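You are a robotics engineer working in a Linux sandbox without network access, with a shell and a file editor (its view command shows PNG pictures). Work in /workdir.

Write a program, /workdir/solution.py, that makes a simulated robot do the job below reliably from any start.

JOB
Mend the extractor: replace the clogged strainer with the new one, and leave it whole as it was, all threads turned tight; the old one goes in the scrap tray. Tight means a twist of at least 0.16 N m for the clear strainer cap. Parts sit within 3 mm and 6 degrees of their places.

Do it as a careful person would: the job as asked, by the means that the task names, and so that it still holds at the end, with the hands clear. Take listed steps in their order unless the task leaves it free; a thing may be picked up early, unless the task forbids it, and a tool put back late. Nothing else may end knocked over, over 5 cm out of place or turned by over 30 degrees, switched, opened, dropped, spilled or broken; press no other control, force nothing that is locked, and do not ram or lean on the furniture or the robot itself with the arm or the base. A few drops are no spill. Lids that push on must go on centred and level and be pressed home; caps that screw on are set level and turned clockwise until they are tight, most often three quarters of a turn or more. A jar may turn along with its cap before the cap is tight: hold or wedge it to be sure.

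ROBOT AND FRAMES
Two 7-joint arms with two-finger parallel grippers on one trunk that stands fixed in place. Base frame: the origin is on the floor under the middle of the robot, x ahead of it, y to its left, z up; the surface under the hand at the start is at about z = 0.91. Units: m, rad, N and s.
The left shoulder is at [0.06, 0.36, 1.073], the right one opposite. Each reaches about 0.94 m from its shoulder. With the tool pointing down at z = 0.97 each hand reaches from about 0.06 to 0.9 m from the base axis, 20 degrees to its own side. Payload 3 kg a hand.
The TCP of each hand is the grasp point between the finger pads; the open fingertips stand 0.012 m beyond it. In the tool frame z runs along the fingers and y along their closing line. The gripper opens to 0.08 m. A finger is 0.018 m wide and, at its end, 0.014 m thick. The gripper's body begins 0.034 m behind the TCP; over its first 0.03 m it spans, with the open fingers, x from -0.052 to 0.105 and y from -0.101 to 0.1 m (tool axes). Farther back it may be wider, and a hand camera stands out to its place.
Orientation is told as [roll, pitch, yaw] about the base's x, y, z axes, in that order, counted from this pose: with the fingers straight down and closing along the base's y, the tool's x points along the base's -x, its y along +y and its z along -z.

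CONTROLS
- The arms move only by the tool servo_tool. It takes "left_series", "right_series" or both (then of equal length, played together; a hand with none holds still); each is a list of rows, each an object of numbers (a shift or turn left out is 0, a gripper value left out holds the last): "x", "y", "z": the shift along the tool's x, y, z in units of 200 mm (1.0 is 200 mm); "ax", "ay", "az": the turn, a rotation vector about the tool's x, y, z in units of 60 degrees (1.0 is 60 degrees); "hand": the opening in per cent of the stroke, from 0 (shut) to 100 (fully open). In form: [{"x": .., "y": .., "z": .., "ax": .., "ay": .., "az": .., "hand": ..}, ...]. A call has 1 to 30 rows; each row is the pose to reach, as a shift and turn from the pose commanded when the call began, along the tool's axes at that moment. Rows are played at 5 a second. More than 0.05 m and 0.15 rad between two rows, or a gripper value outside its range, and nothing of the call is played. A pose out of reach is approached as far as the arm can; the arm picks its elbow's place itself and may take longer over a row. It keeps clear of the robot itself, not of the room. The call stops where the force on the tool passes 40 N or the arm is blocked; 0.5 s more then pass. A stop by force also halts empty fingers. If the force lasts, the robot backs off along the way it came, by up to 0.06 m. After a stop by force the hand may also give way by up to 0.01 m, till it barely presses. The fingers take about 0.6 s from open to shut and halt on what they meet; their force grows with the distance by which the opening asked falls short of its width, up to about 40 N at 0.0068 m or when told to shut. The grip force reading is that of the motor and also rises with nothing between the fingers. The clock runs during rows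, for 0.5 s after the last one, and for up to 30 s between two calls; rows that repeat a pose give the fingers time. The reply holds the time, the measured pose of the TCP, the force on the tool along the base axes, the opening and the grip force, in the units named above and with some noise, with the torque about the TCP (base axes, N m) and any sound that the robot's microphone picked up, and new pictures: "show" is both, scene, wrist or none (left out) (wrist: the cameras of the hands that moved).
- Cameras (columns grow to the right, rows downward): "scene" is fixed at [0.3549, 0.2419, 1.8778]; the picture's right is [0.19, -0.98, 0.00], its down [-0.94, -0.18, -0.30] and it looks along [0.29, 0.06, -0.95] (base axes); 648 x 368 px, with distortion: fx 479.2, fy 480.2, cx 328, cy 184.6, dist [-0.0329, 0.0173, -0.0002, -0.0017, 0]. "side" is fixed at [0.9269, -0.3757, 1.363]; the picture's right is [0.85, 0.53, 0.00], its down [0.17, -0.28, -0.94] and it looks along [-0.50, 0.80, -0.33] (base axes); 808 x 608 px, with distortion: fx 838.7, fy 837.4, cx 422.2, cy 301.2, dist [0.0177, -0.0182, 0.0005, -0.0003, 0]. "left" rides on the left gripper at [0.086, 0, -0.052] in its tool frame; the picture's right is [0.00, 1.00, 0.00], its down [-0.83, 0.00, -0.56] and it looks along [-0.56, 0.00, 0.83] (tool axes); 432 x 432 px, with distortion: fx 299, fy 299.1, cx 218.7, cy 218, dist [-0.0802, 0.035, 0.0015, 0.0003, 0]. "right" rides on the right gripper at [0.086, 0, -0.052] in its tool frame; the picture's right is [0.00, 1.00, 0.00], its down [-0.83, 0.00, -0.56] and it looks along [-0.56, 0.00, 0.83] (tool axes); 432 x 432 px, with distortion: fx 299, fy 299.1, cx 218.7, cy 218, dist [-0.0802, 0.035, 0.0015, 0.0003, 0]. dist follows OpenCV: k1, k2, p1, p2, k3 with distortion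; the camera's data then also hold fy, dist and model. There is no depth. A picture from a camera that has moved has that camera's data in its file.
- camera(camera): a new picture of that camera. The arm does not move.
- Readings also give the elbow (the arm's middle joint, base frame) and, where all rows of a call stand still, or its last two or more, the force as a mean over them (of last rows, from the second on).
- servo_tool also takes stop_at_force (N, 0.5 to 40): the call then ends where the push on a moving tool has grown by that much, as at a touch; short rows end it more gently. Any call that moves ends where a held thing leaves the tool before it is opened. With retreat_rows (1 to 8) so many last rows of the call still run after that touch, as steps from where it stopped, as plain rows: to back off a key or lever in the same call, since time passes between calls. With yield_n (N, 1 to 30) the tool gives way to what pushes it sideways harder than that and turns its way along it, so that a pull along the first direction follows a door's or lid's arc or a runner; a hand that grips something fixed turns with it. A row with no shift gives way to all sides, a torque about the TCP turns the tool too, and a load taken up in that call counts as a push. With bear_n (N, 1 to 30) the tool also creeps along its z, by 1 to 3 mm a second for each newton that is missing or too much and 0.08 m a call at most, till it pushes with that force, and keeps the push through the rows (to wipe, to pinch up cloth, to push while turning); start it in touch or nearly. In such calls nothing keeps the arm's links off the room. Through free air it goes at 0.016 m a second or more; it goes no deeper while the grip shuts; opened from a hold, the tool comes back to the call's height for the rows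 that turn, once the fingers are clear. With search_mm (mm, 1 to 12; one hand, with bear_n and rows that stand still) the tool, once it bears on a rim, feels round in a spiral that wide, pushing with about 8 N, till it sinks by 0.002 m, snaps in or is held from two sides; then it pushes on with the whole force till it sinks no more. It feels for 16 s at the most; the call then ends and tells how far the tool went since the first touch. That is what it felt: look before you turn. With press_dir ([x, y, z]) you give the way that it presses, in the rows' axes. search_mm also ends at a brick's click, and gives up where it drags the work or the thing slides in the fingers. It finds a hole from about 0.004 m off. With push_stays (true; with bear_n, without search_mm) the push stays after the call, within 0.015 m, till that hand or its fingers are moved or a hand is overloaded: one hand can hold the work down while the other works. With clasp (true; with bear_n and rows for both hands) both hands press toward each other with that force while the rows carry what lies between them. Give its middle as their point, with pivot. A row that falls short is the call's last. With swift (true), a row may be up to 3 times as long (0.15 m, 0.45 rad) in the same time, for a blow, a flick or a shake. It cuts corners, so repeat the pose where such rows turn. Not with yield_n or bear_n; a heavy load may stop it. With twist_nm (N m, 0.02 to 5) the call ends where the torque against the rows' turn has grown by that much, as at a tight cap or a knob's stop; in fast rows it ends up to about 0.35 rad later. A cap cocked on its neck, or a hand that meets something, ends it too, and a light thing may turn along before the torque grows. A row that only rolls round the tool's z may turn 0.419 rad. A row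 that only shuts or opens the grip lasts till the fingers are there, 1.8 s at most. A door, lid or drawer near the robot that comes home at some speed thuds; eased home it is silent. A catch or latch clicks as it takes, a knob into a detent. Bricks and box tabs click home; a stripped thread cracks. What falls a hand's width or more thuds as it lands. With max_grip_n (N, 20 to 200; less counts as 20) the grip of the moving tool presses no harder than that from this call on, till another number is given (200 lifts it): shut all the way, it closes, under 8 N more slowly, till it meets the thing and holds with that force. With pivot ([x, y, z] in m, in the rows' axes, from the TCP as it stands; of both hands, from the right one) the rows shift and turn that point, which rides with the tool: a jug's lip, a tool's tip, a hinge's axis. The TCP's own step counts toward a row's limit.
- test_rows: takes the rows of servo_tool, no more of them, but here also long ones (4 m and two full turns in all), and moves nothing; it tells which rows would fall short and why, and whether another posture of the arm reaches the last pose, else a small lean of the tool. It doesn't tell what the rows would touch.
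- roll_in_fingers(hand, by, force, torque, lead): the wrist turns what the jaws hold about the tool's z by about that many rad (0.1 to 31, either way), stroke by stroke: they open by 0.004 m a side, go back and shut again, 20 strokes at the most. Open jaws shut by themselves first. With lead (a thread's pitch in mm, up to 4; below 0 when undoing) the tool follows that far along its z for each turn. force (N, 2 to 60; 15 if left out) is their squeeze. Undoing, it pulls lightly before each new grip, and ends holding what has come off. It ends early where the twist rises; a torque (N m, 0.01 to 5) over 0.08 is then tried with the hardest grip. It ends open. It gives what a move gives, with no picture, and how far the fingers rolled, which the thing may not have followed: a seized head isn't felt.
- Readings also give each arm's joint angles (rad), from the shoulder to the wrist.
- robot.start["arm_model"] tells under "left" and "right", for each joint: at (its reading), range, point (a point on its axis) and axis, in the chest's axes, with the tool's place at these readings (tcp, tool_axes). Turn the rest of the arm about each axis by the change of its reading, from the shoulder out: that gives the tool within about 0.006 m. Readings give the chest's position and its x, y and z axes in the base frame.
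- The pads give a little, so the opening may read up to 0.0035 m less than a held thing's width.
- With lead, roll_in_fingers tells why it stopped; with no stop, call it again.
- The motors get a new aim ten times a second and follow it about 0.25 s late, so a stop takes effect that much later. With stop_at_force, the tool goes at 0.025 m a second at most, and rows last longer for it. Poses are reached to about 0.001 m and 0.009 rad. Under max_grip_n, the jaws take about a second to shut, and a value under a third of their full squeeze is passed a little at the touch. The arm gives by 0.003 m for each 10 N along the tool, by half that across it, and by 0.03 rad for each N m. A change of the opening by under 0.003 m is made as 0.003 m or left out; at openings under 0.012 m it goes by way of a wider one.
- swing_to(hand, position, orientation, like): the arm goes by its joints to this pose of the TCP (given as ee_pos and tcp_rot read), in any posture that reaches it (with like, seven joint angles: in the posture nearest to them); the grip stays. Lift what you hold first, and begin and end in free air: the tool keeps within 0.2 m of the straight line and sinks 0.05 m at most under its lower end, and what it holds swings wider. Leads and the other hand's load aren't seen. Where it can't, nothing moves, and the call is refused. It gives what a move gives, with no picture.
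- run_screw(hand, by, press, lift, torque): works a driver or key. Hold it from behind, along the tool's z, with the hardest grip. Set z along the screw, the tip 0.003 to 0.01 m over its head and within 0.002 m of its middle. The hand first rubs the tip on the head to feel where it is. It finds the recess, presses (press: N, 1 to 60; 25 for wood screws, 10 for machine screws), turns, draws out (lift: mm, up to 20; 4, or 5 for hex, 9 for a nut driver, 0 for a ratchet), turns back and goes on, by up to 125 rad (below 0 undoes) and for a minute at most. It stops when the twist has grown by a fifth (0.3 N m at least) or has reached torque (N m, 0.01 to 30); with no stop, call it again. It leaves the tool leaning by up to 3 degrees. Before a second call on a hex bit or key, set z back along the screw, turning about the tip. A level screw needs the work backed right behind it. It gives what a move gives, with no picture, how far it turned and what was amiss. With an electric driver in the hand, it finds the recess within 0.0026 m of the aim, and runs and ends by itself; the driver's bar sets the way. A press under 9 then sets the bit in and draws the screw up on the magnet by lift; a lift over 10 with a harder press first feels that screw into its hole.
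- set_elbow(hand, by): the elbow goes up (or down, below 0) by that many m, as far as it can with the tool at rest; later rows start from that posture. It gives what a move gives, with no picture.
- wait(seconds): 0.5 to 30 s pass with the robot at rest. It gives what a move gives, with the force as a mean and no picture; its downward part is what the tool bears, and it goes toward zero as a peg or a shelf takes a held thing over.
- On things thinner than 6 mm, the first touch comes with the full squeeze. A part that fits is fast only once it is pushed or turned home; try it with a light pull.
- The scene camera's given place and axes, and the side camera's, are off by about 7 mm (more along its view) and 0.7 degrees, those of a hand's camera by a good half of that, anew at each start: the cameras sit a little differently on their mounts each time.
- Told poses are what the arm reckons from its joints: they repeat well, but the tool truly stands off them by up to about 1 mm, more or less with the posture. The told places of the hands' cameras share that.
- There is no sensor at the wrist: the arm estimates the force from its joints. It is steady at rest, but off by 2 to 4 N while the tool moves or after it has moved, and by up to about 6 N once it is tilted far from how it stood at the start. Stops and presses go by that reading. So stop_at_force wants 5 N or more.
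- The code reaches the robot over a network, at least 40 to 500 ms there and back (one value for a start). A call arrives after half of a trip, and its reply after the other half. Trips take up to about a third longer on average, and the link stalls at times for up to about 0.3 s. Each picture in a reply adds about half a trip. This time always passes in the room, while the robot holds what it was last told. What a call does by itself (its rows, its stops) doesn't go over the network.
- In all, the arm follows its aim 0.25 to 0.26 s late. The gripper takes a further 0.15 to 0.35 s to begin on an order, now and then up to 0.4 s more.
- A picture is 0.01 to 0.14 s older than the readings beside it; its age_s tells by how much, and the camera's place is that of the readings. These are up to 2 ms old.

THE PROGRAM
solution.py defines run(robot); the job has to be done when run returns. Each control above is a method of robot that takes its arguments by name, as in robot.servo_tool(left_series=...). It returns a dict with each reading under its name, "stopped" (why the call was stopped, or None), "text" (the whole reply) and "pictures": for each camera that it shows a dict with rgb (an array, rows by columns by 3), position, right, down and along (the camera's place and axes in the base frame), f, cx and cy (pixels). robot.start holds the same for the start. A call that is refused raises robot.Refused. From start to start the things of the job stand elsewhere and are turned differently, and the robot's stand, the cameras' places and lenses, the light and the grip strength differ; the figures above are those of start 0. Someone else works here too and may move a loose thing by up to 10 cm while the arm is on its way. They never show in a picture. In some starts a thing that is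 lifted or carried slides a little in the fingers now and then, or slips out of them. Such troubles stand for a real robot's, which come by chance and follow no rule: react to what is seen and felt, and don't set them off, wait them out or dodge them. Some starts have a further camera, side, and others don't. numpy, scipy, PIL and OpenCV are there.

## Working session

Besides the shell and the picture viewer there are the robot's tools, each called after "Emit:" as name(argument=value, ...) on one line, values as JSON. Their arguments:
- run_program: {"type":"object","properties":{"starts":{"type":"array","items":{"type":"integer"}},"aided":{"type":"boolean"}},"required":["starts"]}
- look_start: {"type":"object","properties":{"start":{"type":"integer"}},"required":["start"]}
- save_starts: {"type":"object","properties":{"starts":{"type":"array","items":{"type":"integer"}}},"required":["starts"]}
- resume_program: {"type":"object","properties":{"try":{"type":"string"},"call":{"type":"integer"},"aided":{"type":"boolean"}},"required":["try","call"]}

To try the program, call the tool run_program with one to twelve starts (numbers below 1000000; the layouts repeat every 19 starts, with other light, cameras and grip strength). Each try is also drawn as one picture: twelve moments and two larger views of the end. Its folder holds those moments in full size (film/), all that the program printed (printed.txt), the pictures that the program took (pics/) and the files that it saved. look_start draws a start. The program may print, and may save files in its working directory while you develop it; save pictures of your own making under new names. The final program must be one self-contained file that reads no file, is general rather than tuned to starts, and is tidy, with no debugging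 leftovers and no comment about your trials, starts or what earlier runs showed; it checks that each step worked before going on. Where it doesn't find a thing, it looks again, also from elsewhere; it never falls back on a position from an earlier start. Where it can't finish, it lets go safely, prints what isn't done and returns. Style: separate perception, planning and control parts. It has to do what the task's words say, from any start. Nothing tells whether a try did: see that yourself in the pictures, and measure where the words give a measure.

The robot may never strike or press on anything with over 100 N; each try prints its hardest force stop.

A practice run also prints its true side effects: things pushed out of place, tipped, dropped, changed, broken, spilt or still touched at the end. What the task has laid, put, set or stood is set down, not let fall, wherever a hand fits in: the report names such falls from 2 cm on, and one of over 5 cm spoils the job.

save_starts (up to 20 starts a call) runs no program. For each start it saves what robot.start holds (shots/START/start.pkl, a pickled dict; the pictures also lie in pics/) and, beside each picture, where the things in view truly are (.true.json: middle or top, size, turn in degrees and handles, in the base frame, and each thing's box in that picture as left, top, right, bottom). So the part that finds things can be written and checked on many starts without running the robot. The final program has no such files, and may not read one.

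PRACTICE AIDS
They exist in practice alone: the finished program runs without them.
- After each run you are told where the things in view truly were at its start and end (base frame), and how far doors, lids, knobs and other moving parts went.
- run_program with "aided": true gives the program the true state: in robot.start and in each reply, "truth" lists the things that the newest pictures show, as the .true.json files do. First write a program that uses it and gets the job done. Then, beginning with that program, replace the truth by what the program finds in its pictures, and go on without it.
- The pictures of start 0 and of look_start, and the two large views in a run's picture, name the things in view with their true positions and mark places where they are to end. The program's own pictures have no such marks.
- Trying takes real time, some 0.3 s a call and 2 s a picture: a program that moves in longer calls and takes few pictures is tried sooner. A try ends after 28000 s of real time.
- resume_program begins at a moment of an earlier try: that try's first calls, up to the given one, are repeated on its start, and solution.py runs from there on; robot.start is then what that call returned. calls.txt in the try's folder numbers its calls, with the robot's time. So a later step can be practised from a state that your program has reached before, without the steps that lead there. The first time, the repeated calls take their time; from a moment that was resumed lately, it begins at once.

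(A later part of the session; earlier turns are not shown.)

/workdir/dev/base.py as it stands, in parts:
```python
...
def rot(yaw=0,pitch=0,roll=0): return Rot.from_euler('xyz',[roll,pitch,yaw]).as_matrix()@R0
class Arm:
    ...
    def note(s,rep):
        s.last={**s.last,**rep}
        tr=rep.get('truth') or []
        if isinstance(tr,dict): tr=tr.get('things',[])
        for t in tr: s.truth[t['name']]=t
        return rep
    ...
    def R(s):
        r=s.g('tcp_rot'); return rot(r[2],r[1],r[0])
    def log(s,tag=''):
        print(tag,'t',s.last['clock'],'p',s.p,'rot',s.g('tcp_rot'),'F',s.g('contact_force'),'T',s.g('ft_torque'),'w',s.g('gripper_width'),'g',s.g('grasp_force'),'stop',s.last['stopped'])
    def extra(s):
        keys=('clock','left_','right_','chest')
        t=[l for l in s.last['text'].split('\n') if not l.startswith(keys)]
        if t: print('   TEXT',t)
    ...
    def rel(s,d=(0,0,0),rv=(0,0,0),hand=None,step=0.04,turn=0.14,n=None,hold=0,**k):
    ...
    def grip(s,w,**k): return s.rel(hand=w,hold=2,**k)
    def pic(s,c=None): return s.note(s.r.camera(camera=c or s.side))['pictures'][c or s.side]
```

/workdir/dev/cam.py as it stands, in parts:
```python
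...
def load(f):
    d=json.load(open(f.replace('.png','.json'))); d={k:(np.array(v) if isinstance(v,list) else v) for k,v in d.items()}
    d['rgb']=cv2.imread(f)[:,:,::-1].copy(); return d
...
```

```bash
cd /workdir; python3 - <<'E'
from dev.cam import *
import json
# rectify onto the floor and counter to locate the wall
out=[]
for i in (0,4,8):
    c=load(f'shots/{i}/pics/000_left.png')
    row=c['rgb'].mean(2)
    for v in (15,40,60):
        g=np.abs(np.diff(cv2.GaussianBlur(c['rgb'].astype(float),(0,0),1)[v],axis=0)).sum(1)
        k=[u for u in range(225,300) if g[u]==g[u-2:u+3].max() and g[u]>8]
        print(i,v,[(u,onz(c,[[u+.5,v]],0)[0,:2].round(3).tolist()) for u in k])
E
python3 - <<'E'
import cv2,numpy as np
a=cv2.imread('runs/005_start0/pics/110_side.png'); b=cv2.imread('shots/0/pics/000_side.png'); c=cv2.imread('runs/005_start0/pics/091_side.png')
cv2.imwrite('v/a.png',np.hstack([cv2.resize(x[150:480,440:800],None,fx=1.7,fy=1.7,interpolation=cv2.INTER_CUBIC) for x in (a,c)]+[cv2.resize(b[0:330,0:360],None,fx=1.7,fy=1.7)]))
E
```

```text
0 15 [(260, [0.242, 0.627]), (264, [0.242, 0.641])]
0 40 [(258, [0.322, 0.625]), (263, [0.321, 0.644])]
0 60 [(255, [0.389, 0.618]), (262, [0.389, 0.645])]
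4 15 [(242, [0.348, 0.543]), (246, [0.348, 0.557]), (252, [0.348, 0.578])]
4 40 [(245, [0.426, 0.557]), (251, [0.426, 0.578])]
4 60 [(244, [0.493, 0.556]), (250, [0.493, 0.578])]
8 15 [(246, [0.233, 0.558]), (252, [0.233, 0.581])]
8 40 [(246, [0.316, 0.563]), (251, [0.316, 0.582])]
8 60 [(244, [0.387, 0.558]), (249, [0.387, 0.578]), (254, [0.387, 0.598])]
```

View /workdir/v/a.png

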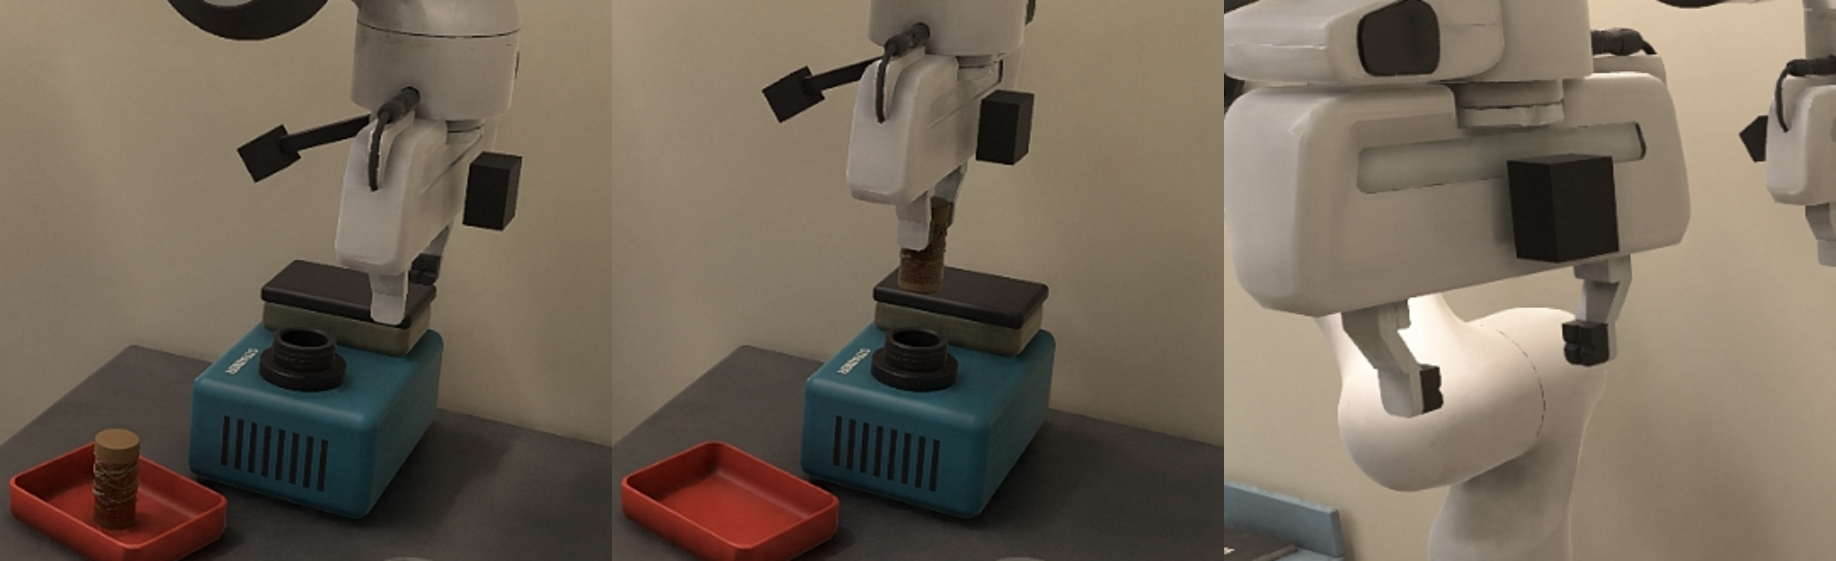

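```bash
cd /workdir; cat > dev/aid1.py <<'E'
def T(p,R):
    M=np.eye(4); M[:3,:3]=R; M[:3,3]=p; return M
def grid(xs,ys,zs): return np.array(np.meshgrid(xs,ys,zs)).reshape(3,-1).T
def hand_points(w):
    P=[grid(np.linspace(-.033,.033,5),np.linspace(-.102,.102,15),[-.034,-.1]),grid(np.linspace(-.054,.107,12),[-.025,0,.025],[-.036,-.08])]
    for s in (1,-1):
        P.append(grid([-.009,.009],s*(w/2+np.array([0,.014])),[.012,-.008])); P.append(grid([-.011,.011],s*(w/2+np.array([.008,.028])),[-.025]))
    return np.vstack(P)
def clear(P,boxes):
    best=1
    for c,yaw,half,top in boxes:
        q=(P[:,:2]-c[:2])@np.array([[np.cos(yaw),-np.sin(yaw)],[np.sin(yaw),np.cos(yaw)]])
        d=np.c_[np.abs(q)-half,P[:,2]-top]
        best=min(best,(np.linalg.norm(np.maximum(d,0),axis=1)+np.minimum(d.max(1),0)).min())
    return best
class Job:
    def __init__(s,robot):
        s.r=robot; s.L=Arm(robot,'left'); s.data=[]; s.prev={}
    def shot(s,tag,c='left'):
        L=s.L; p=L.pic(c)
        s.data.append(dict(tag=tag,cam=c,pic=p,truth={t['name']:t for t in L.last['truth']},known=dict(L.truth),p=L.p,R=L.R,w=float(L.g('gripper_width'))))
        msg=[]
        for k in ('strainer','clogged strainer','clear strainer cap','extractor','scrap'):
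            t=L.truth.get(k)
            if t:
                v=(t.get('centre',t.get('top')),t.get('tilt'))
                if k not in s.prev or np.abs(np.array(v[0])-s.prev[k][0]).max()>0.0015 or v[1]!=s.prev[k][1]:
                    msg.append('%s %s tilt %s rel %s'%(k,v[0],v[1],(1000*L.R.T@(v[0]-L.p)).round(0))); s.prev[k]=v
        print('%-10s t %.0f w %.4f'%(tag,L.last['clock'],L.g('gripper_width')),'; '.join(msg),flush=True)
    def pos(s,k):
        t=s.L.truth[k]; return np.array(t.get('centre',t.get('top')))
    def boxes(s):
        c=s.c; return [(c+[0,.043,0],0,np.array([.06,.085]),.985),(c+[0,.083,0],0,np.array([.051,.037]),1.018),(c,0,np.array([.027,.027]),1.011),(s.c0+[0,1.17,0],0,np.array([2,1.]),3)]
    def yaw_for(s,p,w):
        H=hand_points(w); best=None
        for y in np.arange(-1.8,1.81,0.1):
            v=min(clear(H@rot(y).T+p,s.boxes()),0.02)-0.002*abs(y-0.2)
            if best is None or v>best[0]: best=(v,y)
        return best[1]
    def go(s,*a,**k):
        s.L.go(*a,**k)
        if s.L.last['stopped']: s.L.log('STOP'); s.L.extra()
    def pick(s,name,dz,w,force,yaw=None):
        L=s.L
        for i in range(4):
            p=s.pos(name); g=p+[0,0,dz]; y=s.yaw_for(g,w) if yaw is None else yaw
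            s.go([*L.p[:2],max(L.p[2],1.075)],fix=0); s.go([*g[:2],max(1.075,g[2]+.04)],rot(y),hand=w); s.shot('hover')
            if np.linalg.norm(s.pos(name)-p)>0.004: continue
            if g[2]<1: 
                s.go(g+[0,0,.04]); s.shot('near')
                if np.linalg.norm(s.pos(name)-p)>0.004: continue
            if L.truth[name]['tilt']>10: raise RuntimeError('lying')
            s.go(g,step=.02); s.shot('around')
            if np.linalg.norm(s.pos(name)-p)>0.004: continue
            L.grip(0,max_grip_n=force); L.grip(0); s.shot('gripped'); return
    def held(s,tag):
        s.shot(tag)
        if s.L.g('gripper_width')<0.015:
            s.L.extra(); s.go(s.L.p*[1,1,0]+[0,0,1.15],hand=.08); s.shot('lost'); s.shot('lost','scene'); raise RuntimeError('lost')
    def off(s,name): return s.pos(name)-s.L.p
    def lower(s,d):
        s.L.rel([0,0,d],stop_at_force=6,step=0.002); s.L.log('touch') if 0 else print('   touch',s.L.p,bool(s.L.last['stopped']))
    def main(s):
        L=s.L; Rr=Arm(s.r,'right'); CAP='clear strainer cap'
        Rr.go([0.38,-0.25,1.25],fix=0); L.note(Rr.last); s.shot('scene','scene')
        s.c0=s.pos(CAP)*[1,1,0]; s.c=s.c0
        s.go([s.c[0]-.13,s.c[1]-.14,1.27],rot(0,0.3),fix=0); s.shot('over')
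        s.go([s.c[0]-.03,s.c[1]-.16,1.2],rot(0,0.45),fix=0); s.shot('over')
        s.c=s.pos(CAP)*[1,1,0]
        for d,yaw,pit,ro in (([0,0,1.13],-1.3,0,0),([-.01,-0.01,1.10],-0.6,0,0),([-.03,-.05,1.16],0,-0.15,0.3),([0.02,0,1.12],0,0.35,0),([0,-.01,1.15],0.9,0,0),([0,0,1.13],1.84,0,0),([0,0,1.085],1.3,0,0)):
            s.go(s.c+d,rot(yaw,pit,ro),fix=0,hold=1); s.shot('calib')
        s.c=s.pos(CAP)*[1,1,0]; c=s.c
        s.pick(CAP,0.012,0.075,200,yaw=-1.2)
        for k in range(8):
            L.rel([0,0,-2.7/6.283*.004],[0,0,-2.7],turn=0.14); z=L.p[2]; F=L.g('contact_force')
            L.rel([0,0,-.003],hold=1); print('undo',k,'F',F,'rise',round(L.p[2]-z,4),L.g('contact_force'))
            if L.p[2]-z>0.0022: break
            L.rel([0,0,.003]); L.grip(.066); s.go([*c[:2],z],rot(-1.2)); L.grip(0)
        s.go([*L.p[:2],1.10],step=.015,fix=0); s.held('lifted')
        spots=[c+[dx,dy,0] for dx in np.arange(-.1,.16,.02) for dy in np.arange(-.36,-.1,.02)]
        spots=[q for q in spots if np.linalg.norm(q[:2]-s.pos('scrap')[:2])>.13 and np.linalg.norm(q[:2]-s.pos('strainer')[:2])>.1 and np.hypot(q[0]-.06,q[1]-.36)<.75]
        k=min(spots,key=lambda q:np.linalg.norm(q-c)); y=s.yaw_for(k+[0,0,.947],.075)
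        s.go(k+[0,0,1.10],rot(y),fix=0); s.held('carried')
        s.go(k+[0,0,.935+.012]-s.off(CAP)*[0,0,1],fix=0); s.held('low'); s.lower(.025); L.grip(.075); s.shot('released')
        s.go(k+[0,0,1.0],fix=0); s.shot('left')
        s.pick('clogged strainer',.018,.055,25,yaw=0.2)
        s.go([*L.p[:2],1.09],step=.015,fix=0); s.held('lifted')
        for i in range(3):
            t=s.pos('scrap'); y=s.yaw_for(t+[0,0,.046],.05)
            s.go([*t[:2],1.09],rot(y),fix=0); s.held('carried')
            if np.linalg.norm(s.pos('scrap')-t)<.01: break
        s.go(t+[0,0,.028+.012]-s.off('clogged strainer'),fix=0); s.held('low'); s.lower(.025); L.grip(.05); s.shot('released')
        s.go([*t[:2],1.03],fix=0); s.shot('left')
        s.go(c+[0,0,1.09],rot(0.2)) if s.go([*t[:2],1.09],fix=0) is None else 0; s.shot('socket')
        s.pick('strainer',.018,.055,25)
        s.go([*L.p[:2],1.09],fix=0); s.held('lifted')
        s.go(c+[0,0,1.09],rot(0.2),fix=0); s.held('carried')
        s.go(c+[0,0,1.013+.034]-s.off('strainer'),fix=2); s.held('above'); s.lower(.045); s.shot('inserted'); L.grip(.05); s.go(c+[0,0,1.08],fix=0); s.shot('left')
        s.pick(CAP,.012,.075,200)
        s.go([*L.p[:2],1.10],fix=0); s.held('lifted')
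        s.go(c+[0,0,1.10],rot(1.5),fix=0); s.held('carried')
        s.go(c+[0,0,1.045]-s.off(CAP),fix=2,step=.015); s.held('above'); s.lower(.025); s.shot('seated')
        L.rel(rv=[0,0,2.7],bear_n=5); s.shot('started'); print(L.g('contact_force'))
        for k in range(7):
            z=L.p[2]; L.grip(.066); s.go([*c[:2],z],rot(1.5)); L.grip(0)
            L.rel([0,0,2.7/6.283*.004],[0,0,2.7],twist_nm=.25); print('do',k,L.p[2],L.g('tcp_rot')[2],L.g('contact_force'),bool(L.last['stopped']))
            if L.last['stopped']: break
        tz=[]
        for i in range(30):
            L.rel(rv=[0,0,.02],hold=1); tz.append(float(L.g('ft_torque')[2]))
            if tz[-1]>.55: break
        print(tz); L.grip(.075); s.go(c+[0,0,1.13],fix=0); s.shot('end'); s.shot('end','scene')
def run(robot):
    j=Job(robot)
    try: j.main()
    except RuntimeError as e: print('ABORT',e)
    finally: pickle.dump(j.data,open('data.pkl','wb'))
E
cat dev/base.py dev/aid1.py > solution.py
```

```text
(no output)
```

Emit:
run_program(starts=[1,3], aided=true)

```text
start 1: the program ran to its end; ended at 251 s after 190 calls; force stops 0; side effects: none; picture: runs/008_start1/film.png
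truly, at the start (base frame, m): strainer middle [0.549, 0.448, 0.938], turned 142.0 degrees; clear strainer cap middle [0.68, 0.392, 1.02], turned -90.0 degrees; clogged strainer middle [0.68, 0.392, 1.013], turned -90.0 degrees; scrap top [0.587, 0.177, 0.914], turned 14.0 degrees; scrap tray middle [0.587, 0.177, 0.922], turned 14.0 degrees; extractor middle [0.68, 0.435, 0.964], turned -90.0 degrees
truly, at the end (base frame, m): strainer middle [0.68, 0.392, 1.013], turned 158.0 degrees; clear strainer cap middle [0.68, 0.392, 1.023], turned -138.0 degrees; clogged strainer middle [0.588, 0.176, 0.942], turned -90.0 degrees; scrap top [0.587, 0.177, 0.914], turned 14.0 degrees; extractor middle [0.68, 0.435, 0.964], turned -90.0 degrees; scrap tray middle [0.587, 0.177, 0.922], turned 14.0 degrees; kitchen scale tare button middle [0.964, 0.365, 0.929], slid to -0.0 (shut 0.0, open 0.002); medium measuring cylinder middle [1.0, 0.18, 1.01], turned -90.0 degrees; top wide drawer middle [0.722, 0.225, 0.752], slid to 0.0 (shut 0.0, open 0.42); kitchen scale middle [1.05, 0.42, 0.919], turned -90.0 degrees
truly, parts that move: kitchen scale tare button slides from 0 (shut) to 2 (open) mm: -0 at the start, -0 to -0 on the way, -0 at the end; top wide drawer slides from 0 (shut) to 420 (open) mm: 0 at the start, 0 to 0 on the way, 0 at the end; middle wide drawer slides from 0 (shut) to 420 (open) mm: 0 at the start, 0 to 0 on the way, 0 at the end
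cap [0.68, 0.389, 1.089] tilt 1 rel [ 3. -0. 11.]
carried    t 104 w 0.0496 clear strainer cap [0.68, 0.271, 1.091] tilt 0 rel [ 2. -0. 11.]
low        t 106 w 0.0496 clear strainer cap [0.68, 0.269, 0.946] tilt 0 rel [ 3. -0. 11.]
   touch [0.6805 0.2716 0.9462] True
released   t 110 w 0.0746 clear strainer cap [0.68, 0.269, 0.935] tilt 0 rel [ 3.  0. 10.]
left       t 112 w 0.0746 
hover      t 116 w 0.0546 
around     t 118 w 0.0546 
gripped    t 122 w 0.0265 
lifted     t 123 w 0.0265 clogged strainer [0.679, 0.391, 1.073] tilt 0 rel [ 1. -0. 18.]
carried    t 125 w 0.0265 clogged strainer [0.585, 0.177, 1.072] tilt 0 rel [ 2. -0. 17.]
low        t 126 w 0.0265 clogged strainer [0.588, 0.176, 0.955] tilt 0 rel [ 1. -1. 17.]
   touch [0.5895 0.1767 0.9595] True
released   t 130 w 0.0505 clogged strainer [0.588, 0.176, 0.942] tilt 0 rel [ 2. -0. 17.]
left       t 132 w 0.0505 
socket     t 137 w 0.0505 
hover      t 141 w 0.0554 
near       t 143 w 0.0554 
around     t 145 w 0.0554 
gripped    t 149 w 0.0265 strainer [0.549, 0.447, 0.938] tilt 1 rel [ 1. -1. 18.]
lifted     t 151 w 0.0265 strainer [0.548, 0.447, 1.071] tilt 1 rel [ 1. -1. 19.]
carried    t 153 w 0.0265 strainer [0.68, 0.392, 1.073] tilt 0 rel [ 1. -1. 18.]
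above      t 155 w 0.0265 strainer [0.68, 0.392, 1.047] tilt 0 rel [ 1. -1. 18.]
   touch [0.681  0.393  1.0313] True
inserted   t 160 w 0.0265 strainer [0.68, 0.392, 1.013] tilt 0 rel [ 1. -1. 18.]
left       t 163 w 0.0505 
hover      t 167 w 0.0755 
near       t 169 w 0.0755 
around     t 171 w 0.0755 
gripped    t 174 w 0.0498 
lifted     t 176 w 0.0498 clear strainer cap [0.681, 0.269, 1.087] tilt 0 rel [-0. -1. 13.]
carried    t 178 w 0.0498 clear strainer cap [0.681, 0.393, 1.086] tilt 0 rel [-0. -1. 13.]
above      t 180 w 0.0498 clear strainer cap [0.679, 0.392, 1.046] tilt 0 rel [-1. -0. 13.]
   touch [0.6798 0.3913 1.0432] True
seated     t 183 w 0.0497 clear strainer cap [0.68, 0.392, 1.029] tilt 0 rel [-1. -0. 14.]
started    t 188 w 0.0497 clear strainer cap [0.68, 0.392, 1.027] tilt 0 rel [-2. -0. 14.]
[-2.8  3.4  6.2]
do 0 1.0404 -1.206 [ 2.1  1.8 -0.7] False
do 1 1.039 -0.801 [ 0.3 -1.2  0.5] True
[-0.11, -0.06, -0.04, 0.01, 0.04, 0.01, -0.03, -0.04, -0.07, -0.02, -0.03, -0.09, -0.05, -0.1, -0.09, -0.07, -0.05, -0.09, -0.15, -0.17, -0.15, -0.11, -0.1, -0.07, -0.09, -0.06, -0.05, -0.06, -0.08, -0.11]
end        t 250 w 0.0746 clear strainer cap [0.68, 0.392, 1.023] tilt 0 rel [ -1.   0. 108.]
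end        t 250 w 0.0746

start 3: the program crashed; ended at 104 s after 62 calls; force stops 0; side effects: ex cap is still touched; picture: runs/008_start3/film.png
truly, at the start (base frame, m): strainer middle [0.701, 0.129, 0.938], turned -168.0 degrees; clear strainer cap middle [0.78, 0.392, 1.02], turned -90.0 degrees; clogged strainer middle [0.78, 0.392, 1.013], turned -90.0 degrees; scrap top [0.772, 0.262, 0.914], turned 141.0 degrees
truly, at the end (base frame, m): strainer middle [0.701, 0.129, 0.938], turned -168.0 degrees; clear strainer cap middle [0.78, 0.392, 1.087], turned -38.0 degrees; clogged strainer middle [0.78, 0.392, 1.013], turned -90.0 degrees; scrap top [0.772, 0.262, 0.914], turned 141.0 degrees; extractor middle [0.78, 0.435, 0.964], turned -90.0 degrees; scrap tray middle [0.772, 0.262, 0.922], turned 141.0 degrees; kitchen scale tare button middle [1.064, 0.365, 0.929], slid to -0.0 (shut 0.0, open 0.002); top wide drawer middle [0.822, 0.225, 0.752], slid to 0.0 (shut 0.0, open 0.42); medium measuring cylinder middle [1.1, 0.18, 1.01], turned -90.0 degrees; kitchen scale middle [1.15, 0.42, 0.919], turned -90.0 degrees
truly, parts that move: kitchen scale tare button slides from 0 (shut) to 2 (open) mm: -0 at the start, -0 to -0 on the way, -0 at the end; top wide drawer slides from 0 (shut) to 420 (open) mm: 0 at the start, 0 to 0 on the way, 0 at the end
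scene      t 2 w 0.0800 strainer [0.701, 0.129, 0.938] tilt 0 rel [-313. -301.  350.]; clogged strainer [0.78, 0.392, 1.013] tilt 0 rel [-392.  -38.  275.]; clear strainer cap [0.78, 0.392, 1.02] tilt 0 rel [-392.  -38.  268.]; scrap [0.772, 0.262, 0.914] tilt None rel [-384. -168.  374.]
over       t 5 w 0.0800 extractor [0.78, 0.435, 0.964] tilt 0 rel [-215.  183.  255.]
over       t 7 w 0.0800 
calib      t 10 w 0.0800 
calib      t 12 w 0.0800 
calib      t 14 w 0.0800 
calib      t 16 w 0.0800 
calib      t 18 w 0.0800 
calib      t 21 w 0.0800 
calib      t 22 w 0.0800 
hover      t 28 w 0.0750 
around     t 30 w 0.0750 
gripped    t 34 w 0.0492 
undo 0 F [0.5 0.9 3.7] rise 0.0 [ 0.4  0.5 -3.3]
undo 1 F [ 1.6  0.9 -3.4] rise 0.0 [  1.1   0.1 -10.1]
undo 2 F [2.2 2.3 0.2] rise 0.0 [ 3.1  2.5 -4. ]
undo 3 F [0.3 0.2 0.1] rise 0.0 [ 0.2 -0.2 -7.2]
undo 4 F [ 0.6  0.1 -0.9] rise 0.003 [ 0.7  0.2 -0.6]
lifted     t 104 w 0.0496 clear strainer cap [0.78, 0.392, 1.087] tilt 0 rel [-0. -0. 13.]
Traceback (most recent call last):
  File "solution.py", line 163, in run
    try: j.main()
         ~~~~~~^^
  File "solution.py", line 130, in main
    k=min(spots,key=lambda q:np.linalg.norm(q-c)); y=s.yaw_for(k+[0,0,.947],.075)
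ValueError: min() iterable argument is empty
```

```bash
cd /workdir; sed -n 10,24p runs/008_start1/printed.txt | cut -c1-150; python3 - <<'E'
s=open('dev/aid1.py').read()
s=s.replace("np.arange(-.1,.16,.02) for dy in np.arange(-.36,-.1,.02)","np.arange(-.15,.16,.02) for dy in np.arange(-.42,0,.02) if np.hypot(dx,dy)>.125")
a=s.index("        for k in range(7):\n            z=L.p[2]; L.grip(.066)"); b=s.index("        print(tz); L.grip(.075)")
s=s[:a]+'''        for k in range(12):
            if L.g('tcp_rot')[2]<-0.5:
                z=L.p[2]; L.grip(.066); s.go([*c[:2],z],rot(1.5)); L.grip(0)
            a=L.g('tcp_rot')[2]+1.2
            L.rel([0,0,a/6.283*.004],[0,0,a],twist_nm=.35,turn=.1); st=bool(L.last['stopped']); print('do',k,L.p[2],L.g('tcp_rot')[2],L.g('contact_force'),L.g('ft_torque')[2],st,s.L.truth[CAP]['yaw'])
            if st:
                tz=[]
                for i in range(8):
                    L.rel(rv=[0,0,.02],hold=1); tz.append((float(L.g('ft_torque')[2]),float(L.g('tcp_rot')[2]),s.L.truth[CAP]['yaw']))
                    if tz[-1][0]>.55: break
                print(tz)
                if tz[-1][0]>.55: break
'''+s[b:].replace("print(tz); ","")
s=s.replace("    j=Job(robot)\n","    import sys; sys.stdout=open('log.txt','w')\n    j=Job(robot)\n").replace("finally: pickle","finally: sys.stdout.flush(); pickle")
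open('dev/aid1.py','w').write(s)
E
cat dev/base.py dev/aid1.py > solution.py
```

```text
calib      t 23 w 0.0799 
hover      t 28 w 0.0750 
around     t 30 w 0.0750 
gripped    t 33 w 0.0491 
undo 0 F [-0.5  2.2  1.4] rise 0.0 [ 0.9  2.3 -4. ]
undo 1 F [ 2.2  2.8 -0.4] rise 0.0 [ 4.2  2.4 -6.3]
undo 2 F [-0.8  3.9  0.6] rise 0.0001 [ 0.5  3.7 -4.2]
undo 3 F [3.  4.6 0.8] rise 0.0 [ 5.6  4.7 -4.8]
undo 4 F [ 2.4  3.8 -0.3] rise 0.0031 [ 1.5  2.4 -1.2]
lifted     t 102 w 0.0496 clear strainer cap [0.68, 0.389, 1.089] tilt 1 rel [ 3. -0. 11.]
carried    t 104 w 0.0496 clear strainer cap [0.68, 0.271, 1.091] tilt 0 rel [ 2. -0. 11.]
low        t 106 w 0.0496 clear strainer cap [0.68, 0.269, 0.946] tilt 0 rel [ 3. -0. 11.]
   touch [0.6805 0.2716 0.9462] True
released   t 110 w 0.0746 clear strainer cap [0.68, 0.269, 0.935] tilt 0 rel [ 3.  0. 10.]
left       t 112 w 0.0746 
```

Emit:
run_program(starts=[2,3,4,5,6,7,8,9,10,11,12,17], aided=true)

```text
start 2: the program ran to its end; ended at 265 s after 173 calls; force stops 0; side effects: none; picture: runs/009_start2/film.png
truly, at the start (base frame, m): strainer middle [0.482, 0.391, 0.938], turned -5.0 degrees; clear strainer cap middle [0.63, 0.392, 1.02], turned -90.0 degrees; clogged strainer middle [0.63, 0.392, 1.013], turned -90.0 degrees; scrap top [0.645, 0.255, 0.914], turned -90.0 degrees; scrap tray middle [0.645, 0.255, 0.922], turned -90.0 degrees; dirty beaker middle [0.78, -0.09, 0.946], turned -30.0 degrees; extractor middle [0.63, 0.435, 0.964], turned -90.0 degrees
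truly, at the end (base frame, m): strainer middle [0.629, 0.392, 1.013], turned -6.0 degrees; clear strainer cap middle [0.629, 0.392, 1.02], turned -40.0 degrees; clogged strainer middle [0.646, 0.255, 0.942], turned -39.0 degrees; scrap top [0.645, 0.255, 0.914], turned -90.0 degrees; extractor middle [0.63, 0.435, 0.964], turned -91.0 degrees; scrap tray middle [0.645, 0.255, 0.922], turned -90.0 degrees; kitchen scale tare button middle [0.914, 0.365, 0.929], slid to -0.0 (shut 0.0, open 0.002); medium measuring cylinder middle [0.95, 0.18, 1.01], turned -90.0 degrees; top wide drawer middle [0.672, 0.225, 0.752], slid to 0.0 (shut 0.0, open 0.42); kitchen scale middle [1.0, 0.42, 0.919], turned -90.0 degrees
truly, parts that move: kitchen scale tare button slides from 0 (shut) to 2 (open) mm: -0 at the start, -0 to -0 on the way, -0 at the end; middle wide drawer slides from 0 (shut) to 420 (open) mm: 0 at the start, 0 to 0 on the way, 0 at the end; top wide drawer slides from 0 (shut) to 420 (open) mm: 0 at the start, 0 to 0 on the way, 0 at the end

start 3: the program ran to its end; ended at 253 s after 173 calls; force stops 0; side effects: none; picture: runs/009_start3/film.png
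truly, at the start (base frame, m): strainer middle [0.701, 0.129, 0.938], turned -168.0 degrees; clear strainer cap middle [0.78, 0.392, 1.02], turned -90.0 degrees; clogged strainer middle [0.78, 0.392, 1.013], turned -90.0 degrees; scrap top [0.772, 0.262, 0.914], turned 141.0 degrees
truly, at the end (base frame, m): strainer middle [0.78, 0.393, 1.013], turned -168.0 degrees; clear strainer cap middle [0.779, 0.392, 1.02], turned -81.0 degrees; clogged strainer middle [0.772, 0.262, 0.942], turned -38.0 degrees; scrap top [0.772, 0.262, 0.914], turned 141.0 degrees; extractor middle [0.78, 0.435, 0.964], turned -90.0 degrees; scrap tray middle [0.772, 0.262, 0.922], turned 141.0 degrees; kitchen scale tare button middle [1.064, 0.365, 0.929], slid to -0.0 (shut 0.0, open 0.002); medium measuring cylinder middle [1.1, 0.18, 1.01], turned -90.0 degrees; top wide drawer middle [0.822, 0.225, 0.752], slid to 0.0 (shut 0.0, open 0.42); kitchen scale middle [1.15, 0.42, 0.919], turned -90.0 degrees
truly, parts that move: kitchen scale tare button slides from 0 (shut) to 2 (open) mm: -0 at the start, -0 to -0 on the way, -0 at the end; top wide drawer slides from 0 (shut) to 420 (open) mm: 0 at the start, 0 to 0 on the way, 0 at the end; middle wide drawer slides from 0 (shut) to 420 (open) mm: 0 at the start, 0 to 0 on the way, 0 at the end

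start 4: the program ran to its end; ended at 299 s after 172 calls; force stops 0; side effects: none; picture: runs/009_start4/film.png
truly, at the start (base frame, m): strainer middle [0.583, 0.279, 0.938], turned 154.0 degrees; clear strainer cap middle [0.73, 0.392, 1.02], turned -90.0 degrees; clogged strainer middle [0.73, 0.392, 1.013], turned -90.0 degrees; scrap top [0.708, 0.274, 0.914], turned -88.0 degrees; extractor middle [0.73, 0.435, 0.964], turned -90.0 degrees; scrap tray middle [0.708, 0.274, 0.922], turned -88.0 degrees
truly, at the end (base frame, m): strainer middle [0.731, 0.392, 1.013], turned 154.0 degrees; clear strainer cap middle [0.73, 0.392, 1.02], turned -38.0 degrees; clogged strainer middle [0.709, 0.273, 0.942], turned -38.0 degrees; scrap top [0.708, 0.274, 0.914], turned -88.0 degrees; extractor middle [0.73, 0.435, 0.964], turned -91.0 degrees; scrap tray middle [0.708, 0.274, 0.922], turned -88.0 degrees; kitchen scale tare button middle [1.014, 0.365, 0.929], slid to -0.0 (shut 0.0, open 0.002); medium measuring cylinder middle [1.05, 0.18, 1.01], turned -90.0 degrees; top wide drawer middle [0.771, 0.225, 0.752], slid to 0.0 (shut 0.0, open 0.42); kitchen scale middle [1.1, 0.42, 0.919], turned -90.0 degrees
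truly, parts that move: kitchen scale tare button slides from 0 (shut) to 2 (open) mm: -0 at the start, -0 to -0 on the way, -0 at the end; top wide drawer slides from 0 (shut) to 420 (open) mm: 0 at the start, 0 to 0 on the way, 0 at the end; middle wide drawer slides from 0 (shut) to 420 (open) mm: 0 at the start, 0 to 0 on the way, 0 at the end

start 5: the program ran to its end; ended at 317 s after 179 calls; force stops 0; side effects: none; picture: runs/009_start5/film.png
truly, at the start (base frame, m): strainer middle [0.602, 0.133, 0.938], turned -169.0 degrees; clear strainer cap middle [0.73, 0.392, 1.02], turned -90.0 degrees; clogged strainer middle [0.73, 0.392, 1.013], turned -90.0 degrees; scrap top [0.706, 0.223, 0.914], turned 16.0 degrees; scrap tray middle [0.706, 0.223, 0.922], turned 16.0 degrees; dirty beaker middle [0.88, -0.09, 0.946], turned -30.0 degrees
truly, at the end (base frame, m): strainer middle [0.73, 0.392, 1.013], turned -170.0 degrees; clear strainer cap middle [0.729, 0.392, 1.02], turned -38.0 degrees; clogged strainer middle [0.705, 0.223, 0.942], turned -90.0 degrees; scrap top [0.706, 0.223, 0.914], turned 16.0 degrees; extractor middle [0.73, 0.435, 0.964], turned -91.0 degrees; scrap tray middle [0.706, 0.223, 0.922], turned 16.0 degrees; kitchen scale tare button middle [1.014, 0.365, 0.929], slid to -0.0 (shut 0.0, open 0.002); medium measuring cylinder middle [1.05, 0.18, 1.01], turned -90.0 degrees; top wide drawer middle [0.772, 0.225, 0.752], slid to 0.0 (shut 0.0, open 0.42); kitchen scale middle [1.1, 0.42, 0.919], turned -90.0 degrees
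truly, parts that move: kitchen scale tare button slides from 0 (shut) to 2 (open) mm: -0 at the start, -0 to -0 on the way, -0 at the end; top wide drawer slides from 0 (shut) to 420 (open) mm: 0 at the start, 0 to 0 on the way, 0 at the end; middle wide drawer slides from 0 (shut) to 420 (open) mm: 0 at the start, 0 to 0 on the way, 0 at the end

start 6: the program ran to its end; ended at 281 s after 173 calls; force stops 0; side effects: none; picture: runs/009_start6/film.png
truly, at the start (base frame, m): strainer middle [0.568, 0.268, 0.938], turned 11.0 degrees; clear strainer cap middle [0.68, 0.442, 1.02], turned -90.0 degrees; clogged strainer middle [0.68, 0.442, 1.013], turned -90.0 degrees; scrap top [0.67, 0.286, 0.914], turned -141.0 degrees; extractor middle [0.68, 0.485, 0.964], turned -90.0 degrees; scrap tray middle [0.67, 0.286, 0.922], turned -141.0 degrees
truly, at the end (base frame, m): strainer middle [0.68, 0.442, 1.013], turned 11.0 degrees; clear strainer cap middle [0.68, 0.442, 1.02], turned -38.0 degrees; clogged strainer middle [0.67, 0.286, 0.942], turned -55.0 degrees; scrap top [0.67, 0.286, 0.914], turned -141.0 degrees; extractor middle [0.68, 0.485, 0.964], turned -90.0 degrees; scrap tray middle [0.67, 0.286, 0.922], turned -141.0 degrees; kitchen scale tare button middle [0.964, 0.415, 0.929], slid to -0.0 (shut 0.0, open 0.002); medium measuring cylinder middle [1.0, 0.23, 1.01], turned -90.0 degrees; top wide drawer middle [0.722, 0.275, 0.752], slid to 0.0 (shut 0.0, open 0.42); kitchen scale middle [1.05, 0.47, 0.919], turned -90.0 degrees
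truly, parts that move: kitchen scale tare button slides from 0 (shut) to 2 (open) mm: -0 at the start, -0 to -0 on the way, -0 at the end; top wide drawer slides from 0 (shut) to 420 (open) mm: 0 at the start, 0 to 0 on the way, 0 at the end; middle wide drawer slides from 0 (shut) to 420 (open) mm: 0 at the start, 0 to 0 on the way, 0 at the end

start 7: the program ran to its end; ended at 331 s after 183 calls; force stops 0; side effects: none; picture: runs/009_start7/film.png
truly, at the start (base frame, m): strainer middle [0.524, 0.306, 0.938], turned -30.0 degrees; clear strainer cap middle [0.63, 0.392, 1.02], turned -90.0 degrees; clogged strainer middle [0.63, 0.392, 1.013], turned -90.0 degrees; scrap top [0.645, 0.255, 0.914], turned -90.0 degrees; scrap tray middle [0.645, 0.255, 0.922], turned -90.0 degrees; extractor middle [0.63, 0.435, 0.964], turned -90.0 degrees; dirty beaker middle [0.78, -0.09, 0.946], turned -30.0 degrees
truly, at the end (base frame, m): strainer middle [0.63, 0.392, 1.013], turned -25.0 degrees; clear strainer cap middle [0.63, 0.392, 1.02], turned -40.0 degrees; clogged strainer middle [0.646, 0.255, 0.942], turned -38.0 degrees; scrap top [0.645, 0.255, 0.914], turned -90.0 degrees; extractor middle [0.63, 0.435, 0.964], turned -90.0 degrees; scrap tray middle [0.645, 0.255, 0.922], turned -90.0 degrees; kitchen scale tare button middle [0.914, 0.365, 0.929], slid to -0.0 (shut 0.0, open 0.002); medium measuring cylinder middle [0.95, 0.18, 1.01], turned -90.0 degrees; top wide drawer middle [0.672, 0.225, 0.752], slid to 0.0 (shut 0.0, open 0.42); kitchen scale middle [1.0, 0.42, 0.919], turned -90.0 degrees
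truly, parts that move: kitchen scale tare button slides from 0 (shut) to 2 (open) mm: -0 at the start, -0 to -0 on the way, -0 at the end; middle wide drawer slides from 0 (shut) to 420 (open) mm: 0 at the start, 0 to 0 on the way, 0 at the end; top wide drawer slides from 0 (shut) to 420 (open) mm: 0 at the start, 0 to 0 on the way, 0 at the end

start 8: the program ran to its end; ended at 311 s after 190 calls; force stops 0; side effects: none; picture: runs/009_start8/film.png
truly, at the start (base frame, m): strainer middle [0.628, 0.35, 0.938], turned -93.0 degrees; clear strainer cap middle [0.73, 0.392, 1.02], turned -90.0 degrees; clogged strainer middle [0.73, 0.392, 1.013], turned -90.0 degrees; scrap top [0.669, 0.19, 0.914], turned -44.0 degrees; scrap tray middle [0.669, 0.19, 0.922], turned -44.0 degrees
truly, at the end (base frame, m): strainer middle [0.731, 0.391, 1.013], turned -85.0 degrees; clear strainer cap middle [0.73, 0.391, 1.02], turned -42.0 degrees; clogged strainer middle [0.67, 0.191, 0.942], turned -90.0 degrees; scrap top [0.669, 0.19, 0.914], turned -44.0 degrees; extractor middle [0.73, 0.434, 0.964], turned -90.0 degrees; scrap tray middle [0.669, 0.19, 0.922], turned -44.0 degrees; kitchen scale tare button middle [1.014, 0.365, 0.929], slid to -0.0 (shut 0.0, open 0.002); medium measuring cylinder middle [1.05, 0.18, 1.01], turned -90.0 degrees; top wide drawer middle [0.772, 0.225, 0.752], slid to 0.0 (shut 0.0, open 0.42); kitchen scale middle [1.1, 0.42, 0.919], turned -90.0 degrees
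truly, parts that move: kitchen scale tare button slides from 0 (shut) to 2 (open) mm: -0 at the start, -0 to -0 on the way, -0 at the end; top wide drawer slides from 0 (shut) to 420 (open) mm: 0 at the start, 0 to 0 on the way, 0 at the end; middle wide drawer slides from 0 (shut) to 420 (open) mm: 0 at the start, 0 to 0 on the way, 0 at the end

start 9: the program ran to its end; ended at 289 s after 172 calls; force stops 0; side effects: none; picture: runs/009_start9/film.png
truly, at the start (base frame, m): strainer middle [0.563, 0.304, 0.938], turned -124.0 degrees; clear strainer cap middle [0.68, 0.442, 1.02], turned -90.0 degrees; clogged strainer middle [0.68, 0.442, 1.013], turned -90.0 degrees; scrap top [0.661, 0.31, 0.914], turned -105.0 degrees; dirty beaker middle [0.83, -0.04, 0.946], turned -30.0 degrees; scrap tray middle [0.661, 0.31, 0.922], turned -105.0 degrees
truly, at the end (base frame, m): strainer middle [0.68, 0.441, 1.013], turned -125.0 degrees; clear strainer cap middle [0.68, 0.441, 1.02], turned -39.0 degrees; clogged strainer middle [0.662, 0.31, 0.942], turned -44.0 degrees; scrap top [0.661, 0.31, 0.914], turned -105.0 degrees; extractor middle [0.68, 0.484, 0.964], turned -90.0 degrees; scrap tray middle [0.661, 0.31, 0.922], turned -105.0 degrees; kitchen scale tare button middle [0.964, 0.415, 0.929], slid to -0.0 (shut 0.0, open 0.002); medium measuring cylinder middle [1.0, 0.23, 1.01], turned -90.0 degrees; top wide drawer middle [0.722, 0.275, 0.752], slid to 0.0 (shut 0.0, open 0.42); kitchen scale middle [1.05, 0.47, 0.919], turned -90.0 degrees
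truly, parts that move: kitchen scale tare button slides from 0 (shut) to 2 (open) mm: -0 at the start, -0 to -0 on the way, -0 at the end; top wide drawer slides from 0 (shut) to 420 (open) mm: 0 at the start, 0 to 0 on the way, 0 at the end; middle wide drawer slides from 0 (shut) to 420 (open) mm: 0 at the start, 0 to 0 on the way, 0 at the end

start 10: the program ran to its end; ended at 333 s after 173 calls; force stops 0; side effects: none; picture: runs/009_start10/film.png
truly, at the start (base frame, m): strainer middle [0.515, 0.299, 0.938], turned -125.0 degrees; clear strainer cap middle [0.63, 0.442, 1.02], turned -90.0 degrees; clogged strainer middle [0.63, 0.442, 1.013], turned -90.0 degrees; scrap top [0.645, 0.305, 0.914], turned -90.0 degrees; extractor middle [0.63, 0.485, 0.964], turned -90.0 degrees; scrap tray middle [0.645, 0.305, 0.922], turned -90.0 degrees
truly, at the end (base frame, m): strainer middle [0.63, 0.443, 1.013], turned -126.0 degrees; clear strainer cap middle [0.63, 0.442, 1.02], turned -41.0 degrees; clogged strainer middle [0.646, 0.305, 0.942], turned -38.0 degrees; scrap top [0.645, 0.305, 0.914], turned -90.0 degrees; extractor middle [0.63, 0.485, 0.964], turned -90.0 degrees; scrap tray middle [0.645, 0.305, 0.922], turned -90.0 degrees; kitchen scale tare button middle [0.914, 0.415, 0.929], slid to -0.0 (shut 0.0, open 0.002); medium measuring cylinder middle [0.95, 0.23, 1.01], turned -90.0 degrees; top wide drawer middle [0.672, 0.275, 0.752], slid to 0.0 (shut 0.0, open 0.42); kitchen scale middle [1.0, 0.47, 0.919], turned -90.0 degrees
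truly, parts that move: kitchen scale tare button slides from 0 (shut) to 2 (open) mm: -0 at the start, -0 to -0 on the way, -0 at the end; middle wide drawer slides from 0 (shut) to 420 (open) mm: 0 at the start, 0 to 0 on the way, 0 at the end; top wide drawer slides from 0 (shut) to 420 (open) mm: 0 at the start, 0 to 0 on the way, 0 at the end

start 11: the program ran to its end; ended at 257 s after 176 calls; force stops 0; side effects: none; picture: runs/009_start11/film.png
truly, at the start (base frame, m): strainer middle [0.622, 0.25, 0.938], turned -68.0 degrees; clear strainer cap middle [0.73, 0.392, 1.02], turned -90.0 degrees; clogged strainer middle [0.73, 0.392, 1.013], turned -90.0 degrees; scrap top [0.73, 0.256, 0.914], turned 46.0 degrees; scrap tray middle [0.73, 0.256, 0.922], turned 46.0 degrees; dirty beaker middle [0.88, -0.09, 0.946], turned -30.0 degrees
truly, at the end (base frame, m): strainer middle [0.731, 0.391, 1.013], turned -68.0 degrees; clear strainer cap middle [0.729, 0.391, 1.02], turned -39.0 degrees; clogged strainer middle [0.729, 0.256, 0.942], turned -38.0 degrees; scrap top [0.73, 0.256, 0.914], turned 46.0 degrees; extractor middle [0.73, 0.434, 0.964], turned -90.0 degrees; scrap tray middle [0.73, 0.256, 0.922], turned 46.0 degrees; kitchen scale tare button middle [1.014, 0.365, 0.929], slid to -0.0 (shut 0.0, open 0.002); medium measuring cylinder middle [1.05, 0.18, 1.01], turned -90.0 degrees; top wide drawer middle [0.772, 0.225, 0.752], slid to 0.0 (shut 0.0, open 0.42); kitchen scale middle [1.1, 0.42, 0.919], turned -90.0 degrees
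truly, parts that move: kitchen scale tare button slides from 0 (shut) to 2 (open) mm: -0 at the start, -0 to -0 on the way, -0 at the end; top wide drawer slides from 0 (shut) to 420 (open) mm: 0 at the start, 0 to 0 on the way, 0 at the end; middle wide drawer slides from 0 (shut) to 420 (open) mm: 0 at the start, 0 to 0 on the way, 0 at the end

start 12: the program ran to its end; ended at 256 s after 191 calls; force stops 0; side effects: none; picture: runs/009_start12/film.png
truly, at the start (base frame, m): strainer middle [0.309, 0.481, 0.938], turned 180.0 degrees; clear strainer cap middle [0.43, 0.492, 1.02], turned -90.0 degrees; clogged strainer middle [0.43, 0.492, 1.013], turned -90.0 degrees; scrap top [0.311, 0.337, 0.914], turned -158.0 degrees; extractor middle [0.43, 0.535, 0.964], turned -90.0 degrees; dirty beaker middle [0.58, 0.01, 0.946], turned -30.0 degrees; scrap tray middle [0.311, 0.337, 0.922], turned -158.0 degrees
truly, at the end (base frame, m): strainer middle [0.429, 0.493, 1.013], turned -171.0 degrees; clear strainer cap middle [0.428, 0.492, 1.02], turned -124.0 degrees; clogged strainer middle [0.311, 0.336, 0.942], turned -90.0 degrees; scrap top [0.311, 0.337, 0.914], turned -158.0 degrees; extractor middle [0.431, 0.535, 0.964], turned -93.0 degrees; scrap tray middle [0.311, 0.337, 0.922], turned -158.0 degrees; kitchen scale tare button middle [0.714, 0.465, 0.929], slid to -0.0 (shut 0.0, open 0.002); medium measuring cylinder middle [0.75, 0.28, 1.01], turned -90.0 degrees; kitchen scale middle [0.8, 0.52, 0.919], turned -90.0 degrees
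truly, parts that move: kitchen scale tare button slides from 0 (shut) to 2 (open) mm: -0 at the start, -0 to -0 on the way, -0 at the end; middle wide drawer slides from 0 (shut) to 420 (open) mm: 0 at the start, 0 to 0 on the way, 0 at the end; top wide drawer slides from 0 (shut) to 420 (open) mm: 0 at the start, 0 to 0 on the way, 0 at the end

start 17: the program ran to its end; ended at 260 s after 185 calls; force stops 0; side effects: none; picture: runs/009_start17/film.png
truly, at the start (base frame, m): strainer middle [0.612, 0.441, 0.938], turned -13.0 degrees; clear strainer cap middle [0.73, 0.392, 1.02], turned -90.0 degrees; clogged strainer middle [0.73, 0.392, 1.013], turned -90.0 degrees; scrap top [0.601, 0.272, 0.914], turned -174.0 degrees; scrap tray middle [0.601, 0.272, 0.922], turned -174.0 degrees; extractor middle [0.73, 0.435, 0.964], turned -90.0 degrees
truly, at the end (base frame, m): strainer middle [0.727, 0.392, 1.013], turned -2.0 degrees; clear strainer cap middle [0.728, 0.391, 1.02], turned 31.0 degrees; clogged strainer middle [0.601, 0.272, 0.942], turned -89.0 degrees; scrap top [0.601, 0.272, 0.914], turned -174.0 degrees; extractor middle [0.729, 0.434, 0.964], turned -91.0 degrees; scrap tray middle [0.601, 0.272, 0.922], turned -174.0 degrees; kitchen scale tare button middle [1.014, 0.365, 0.929], slid to -0.0 (shut 0.0, open 0.002); medium measuring cylinder middle [1.05, 0.18, 1.01], turned -90.0 degrees; top wide drawer middle [0.771, 0.225, 0.752], slid to 0.0 (shut 0.0, open 0.42); kitchen scale middle [1.1, 0.42, 0.919], turned -90.0 degrees
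truly, parts that move: kitchen scale tare button slides from 0 (shut) to 2 (open) mm: -0 at the start, -0 to -0 on the way, -0 at the end; top wide drawer slides from 0 (shut) to 420 (open) mm: 0 at the start, 0 to 0 on the way, 0 at the end; middle wide drawer slides from 0 (shut) to 420 (open) mm: 0 at the start, 0 to 0 on the way, 0 at the end
```

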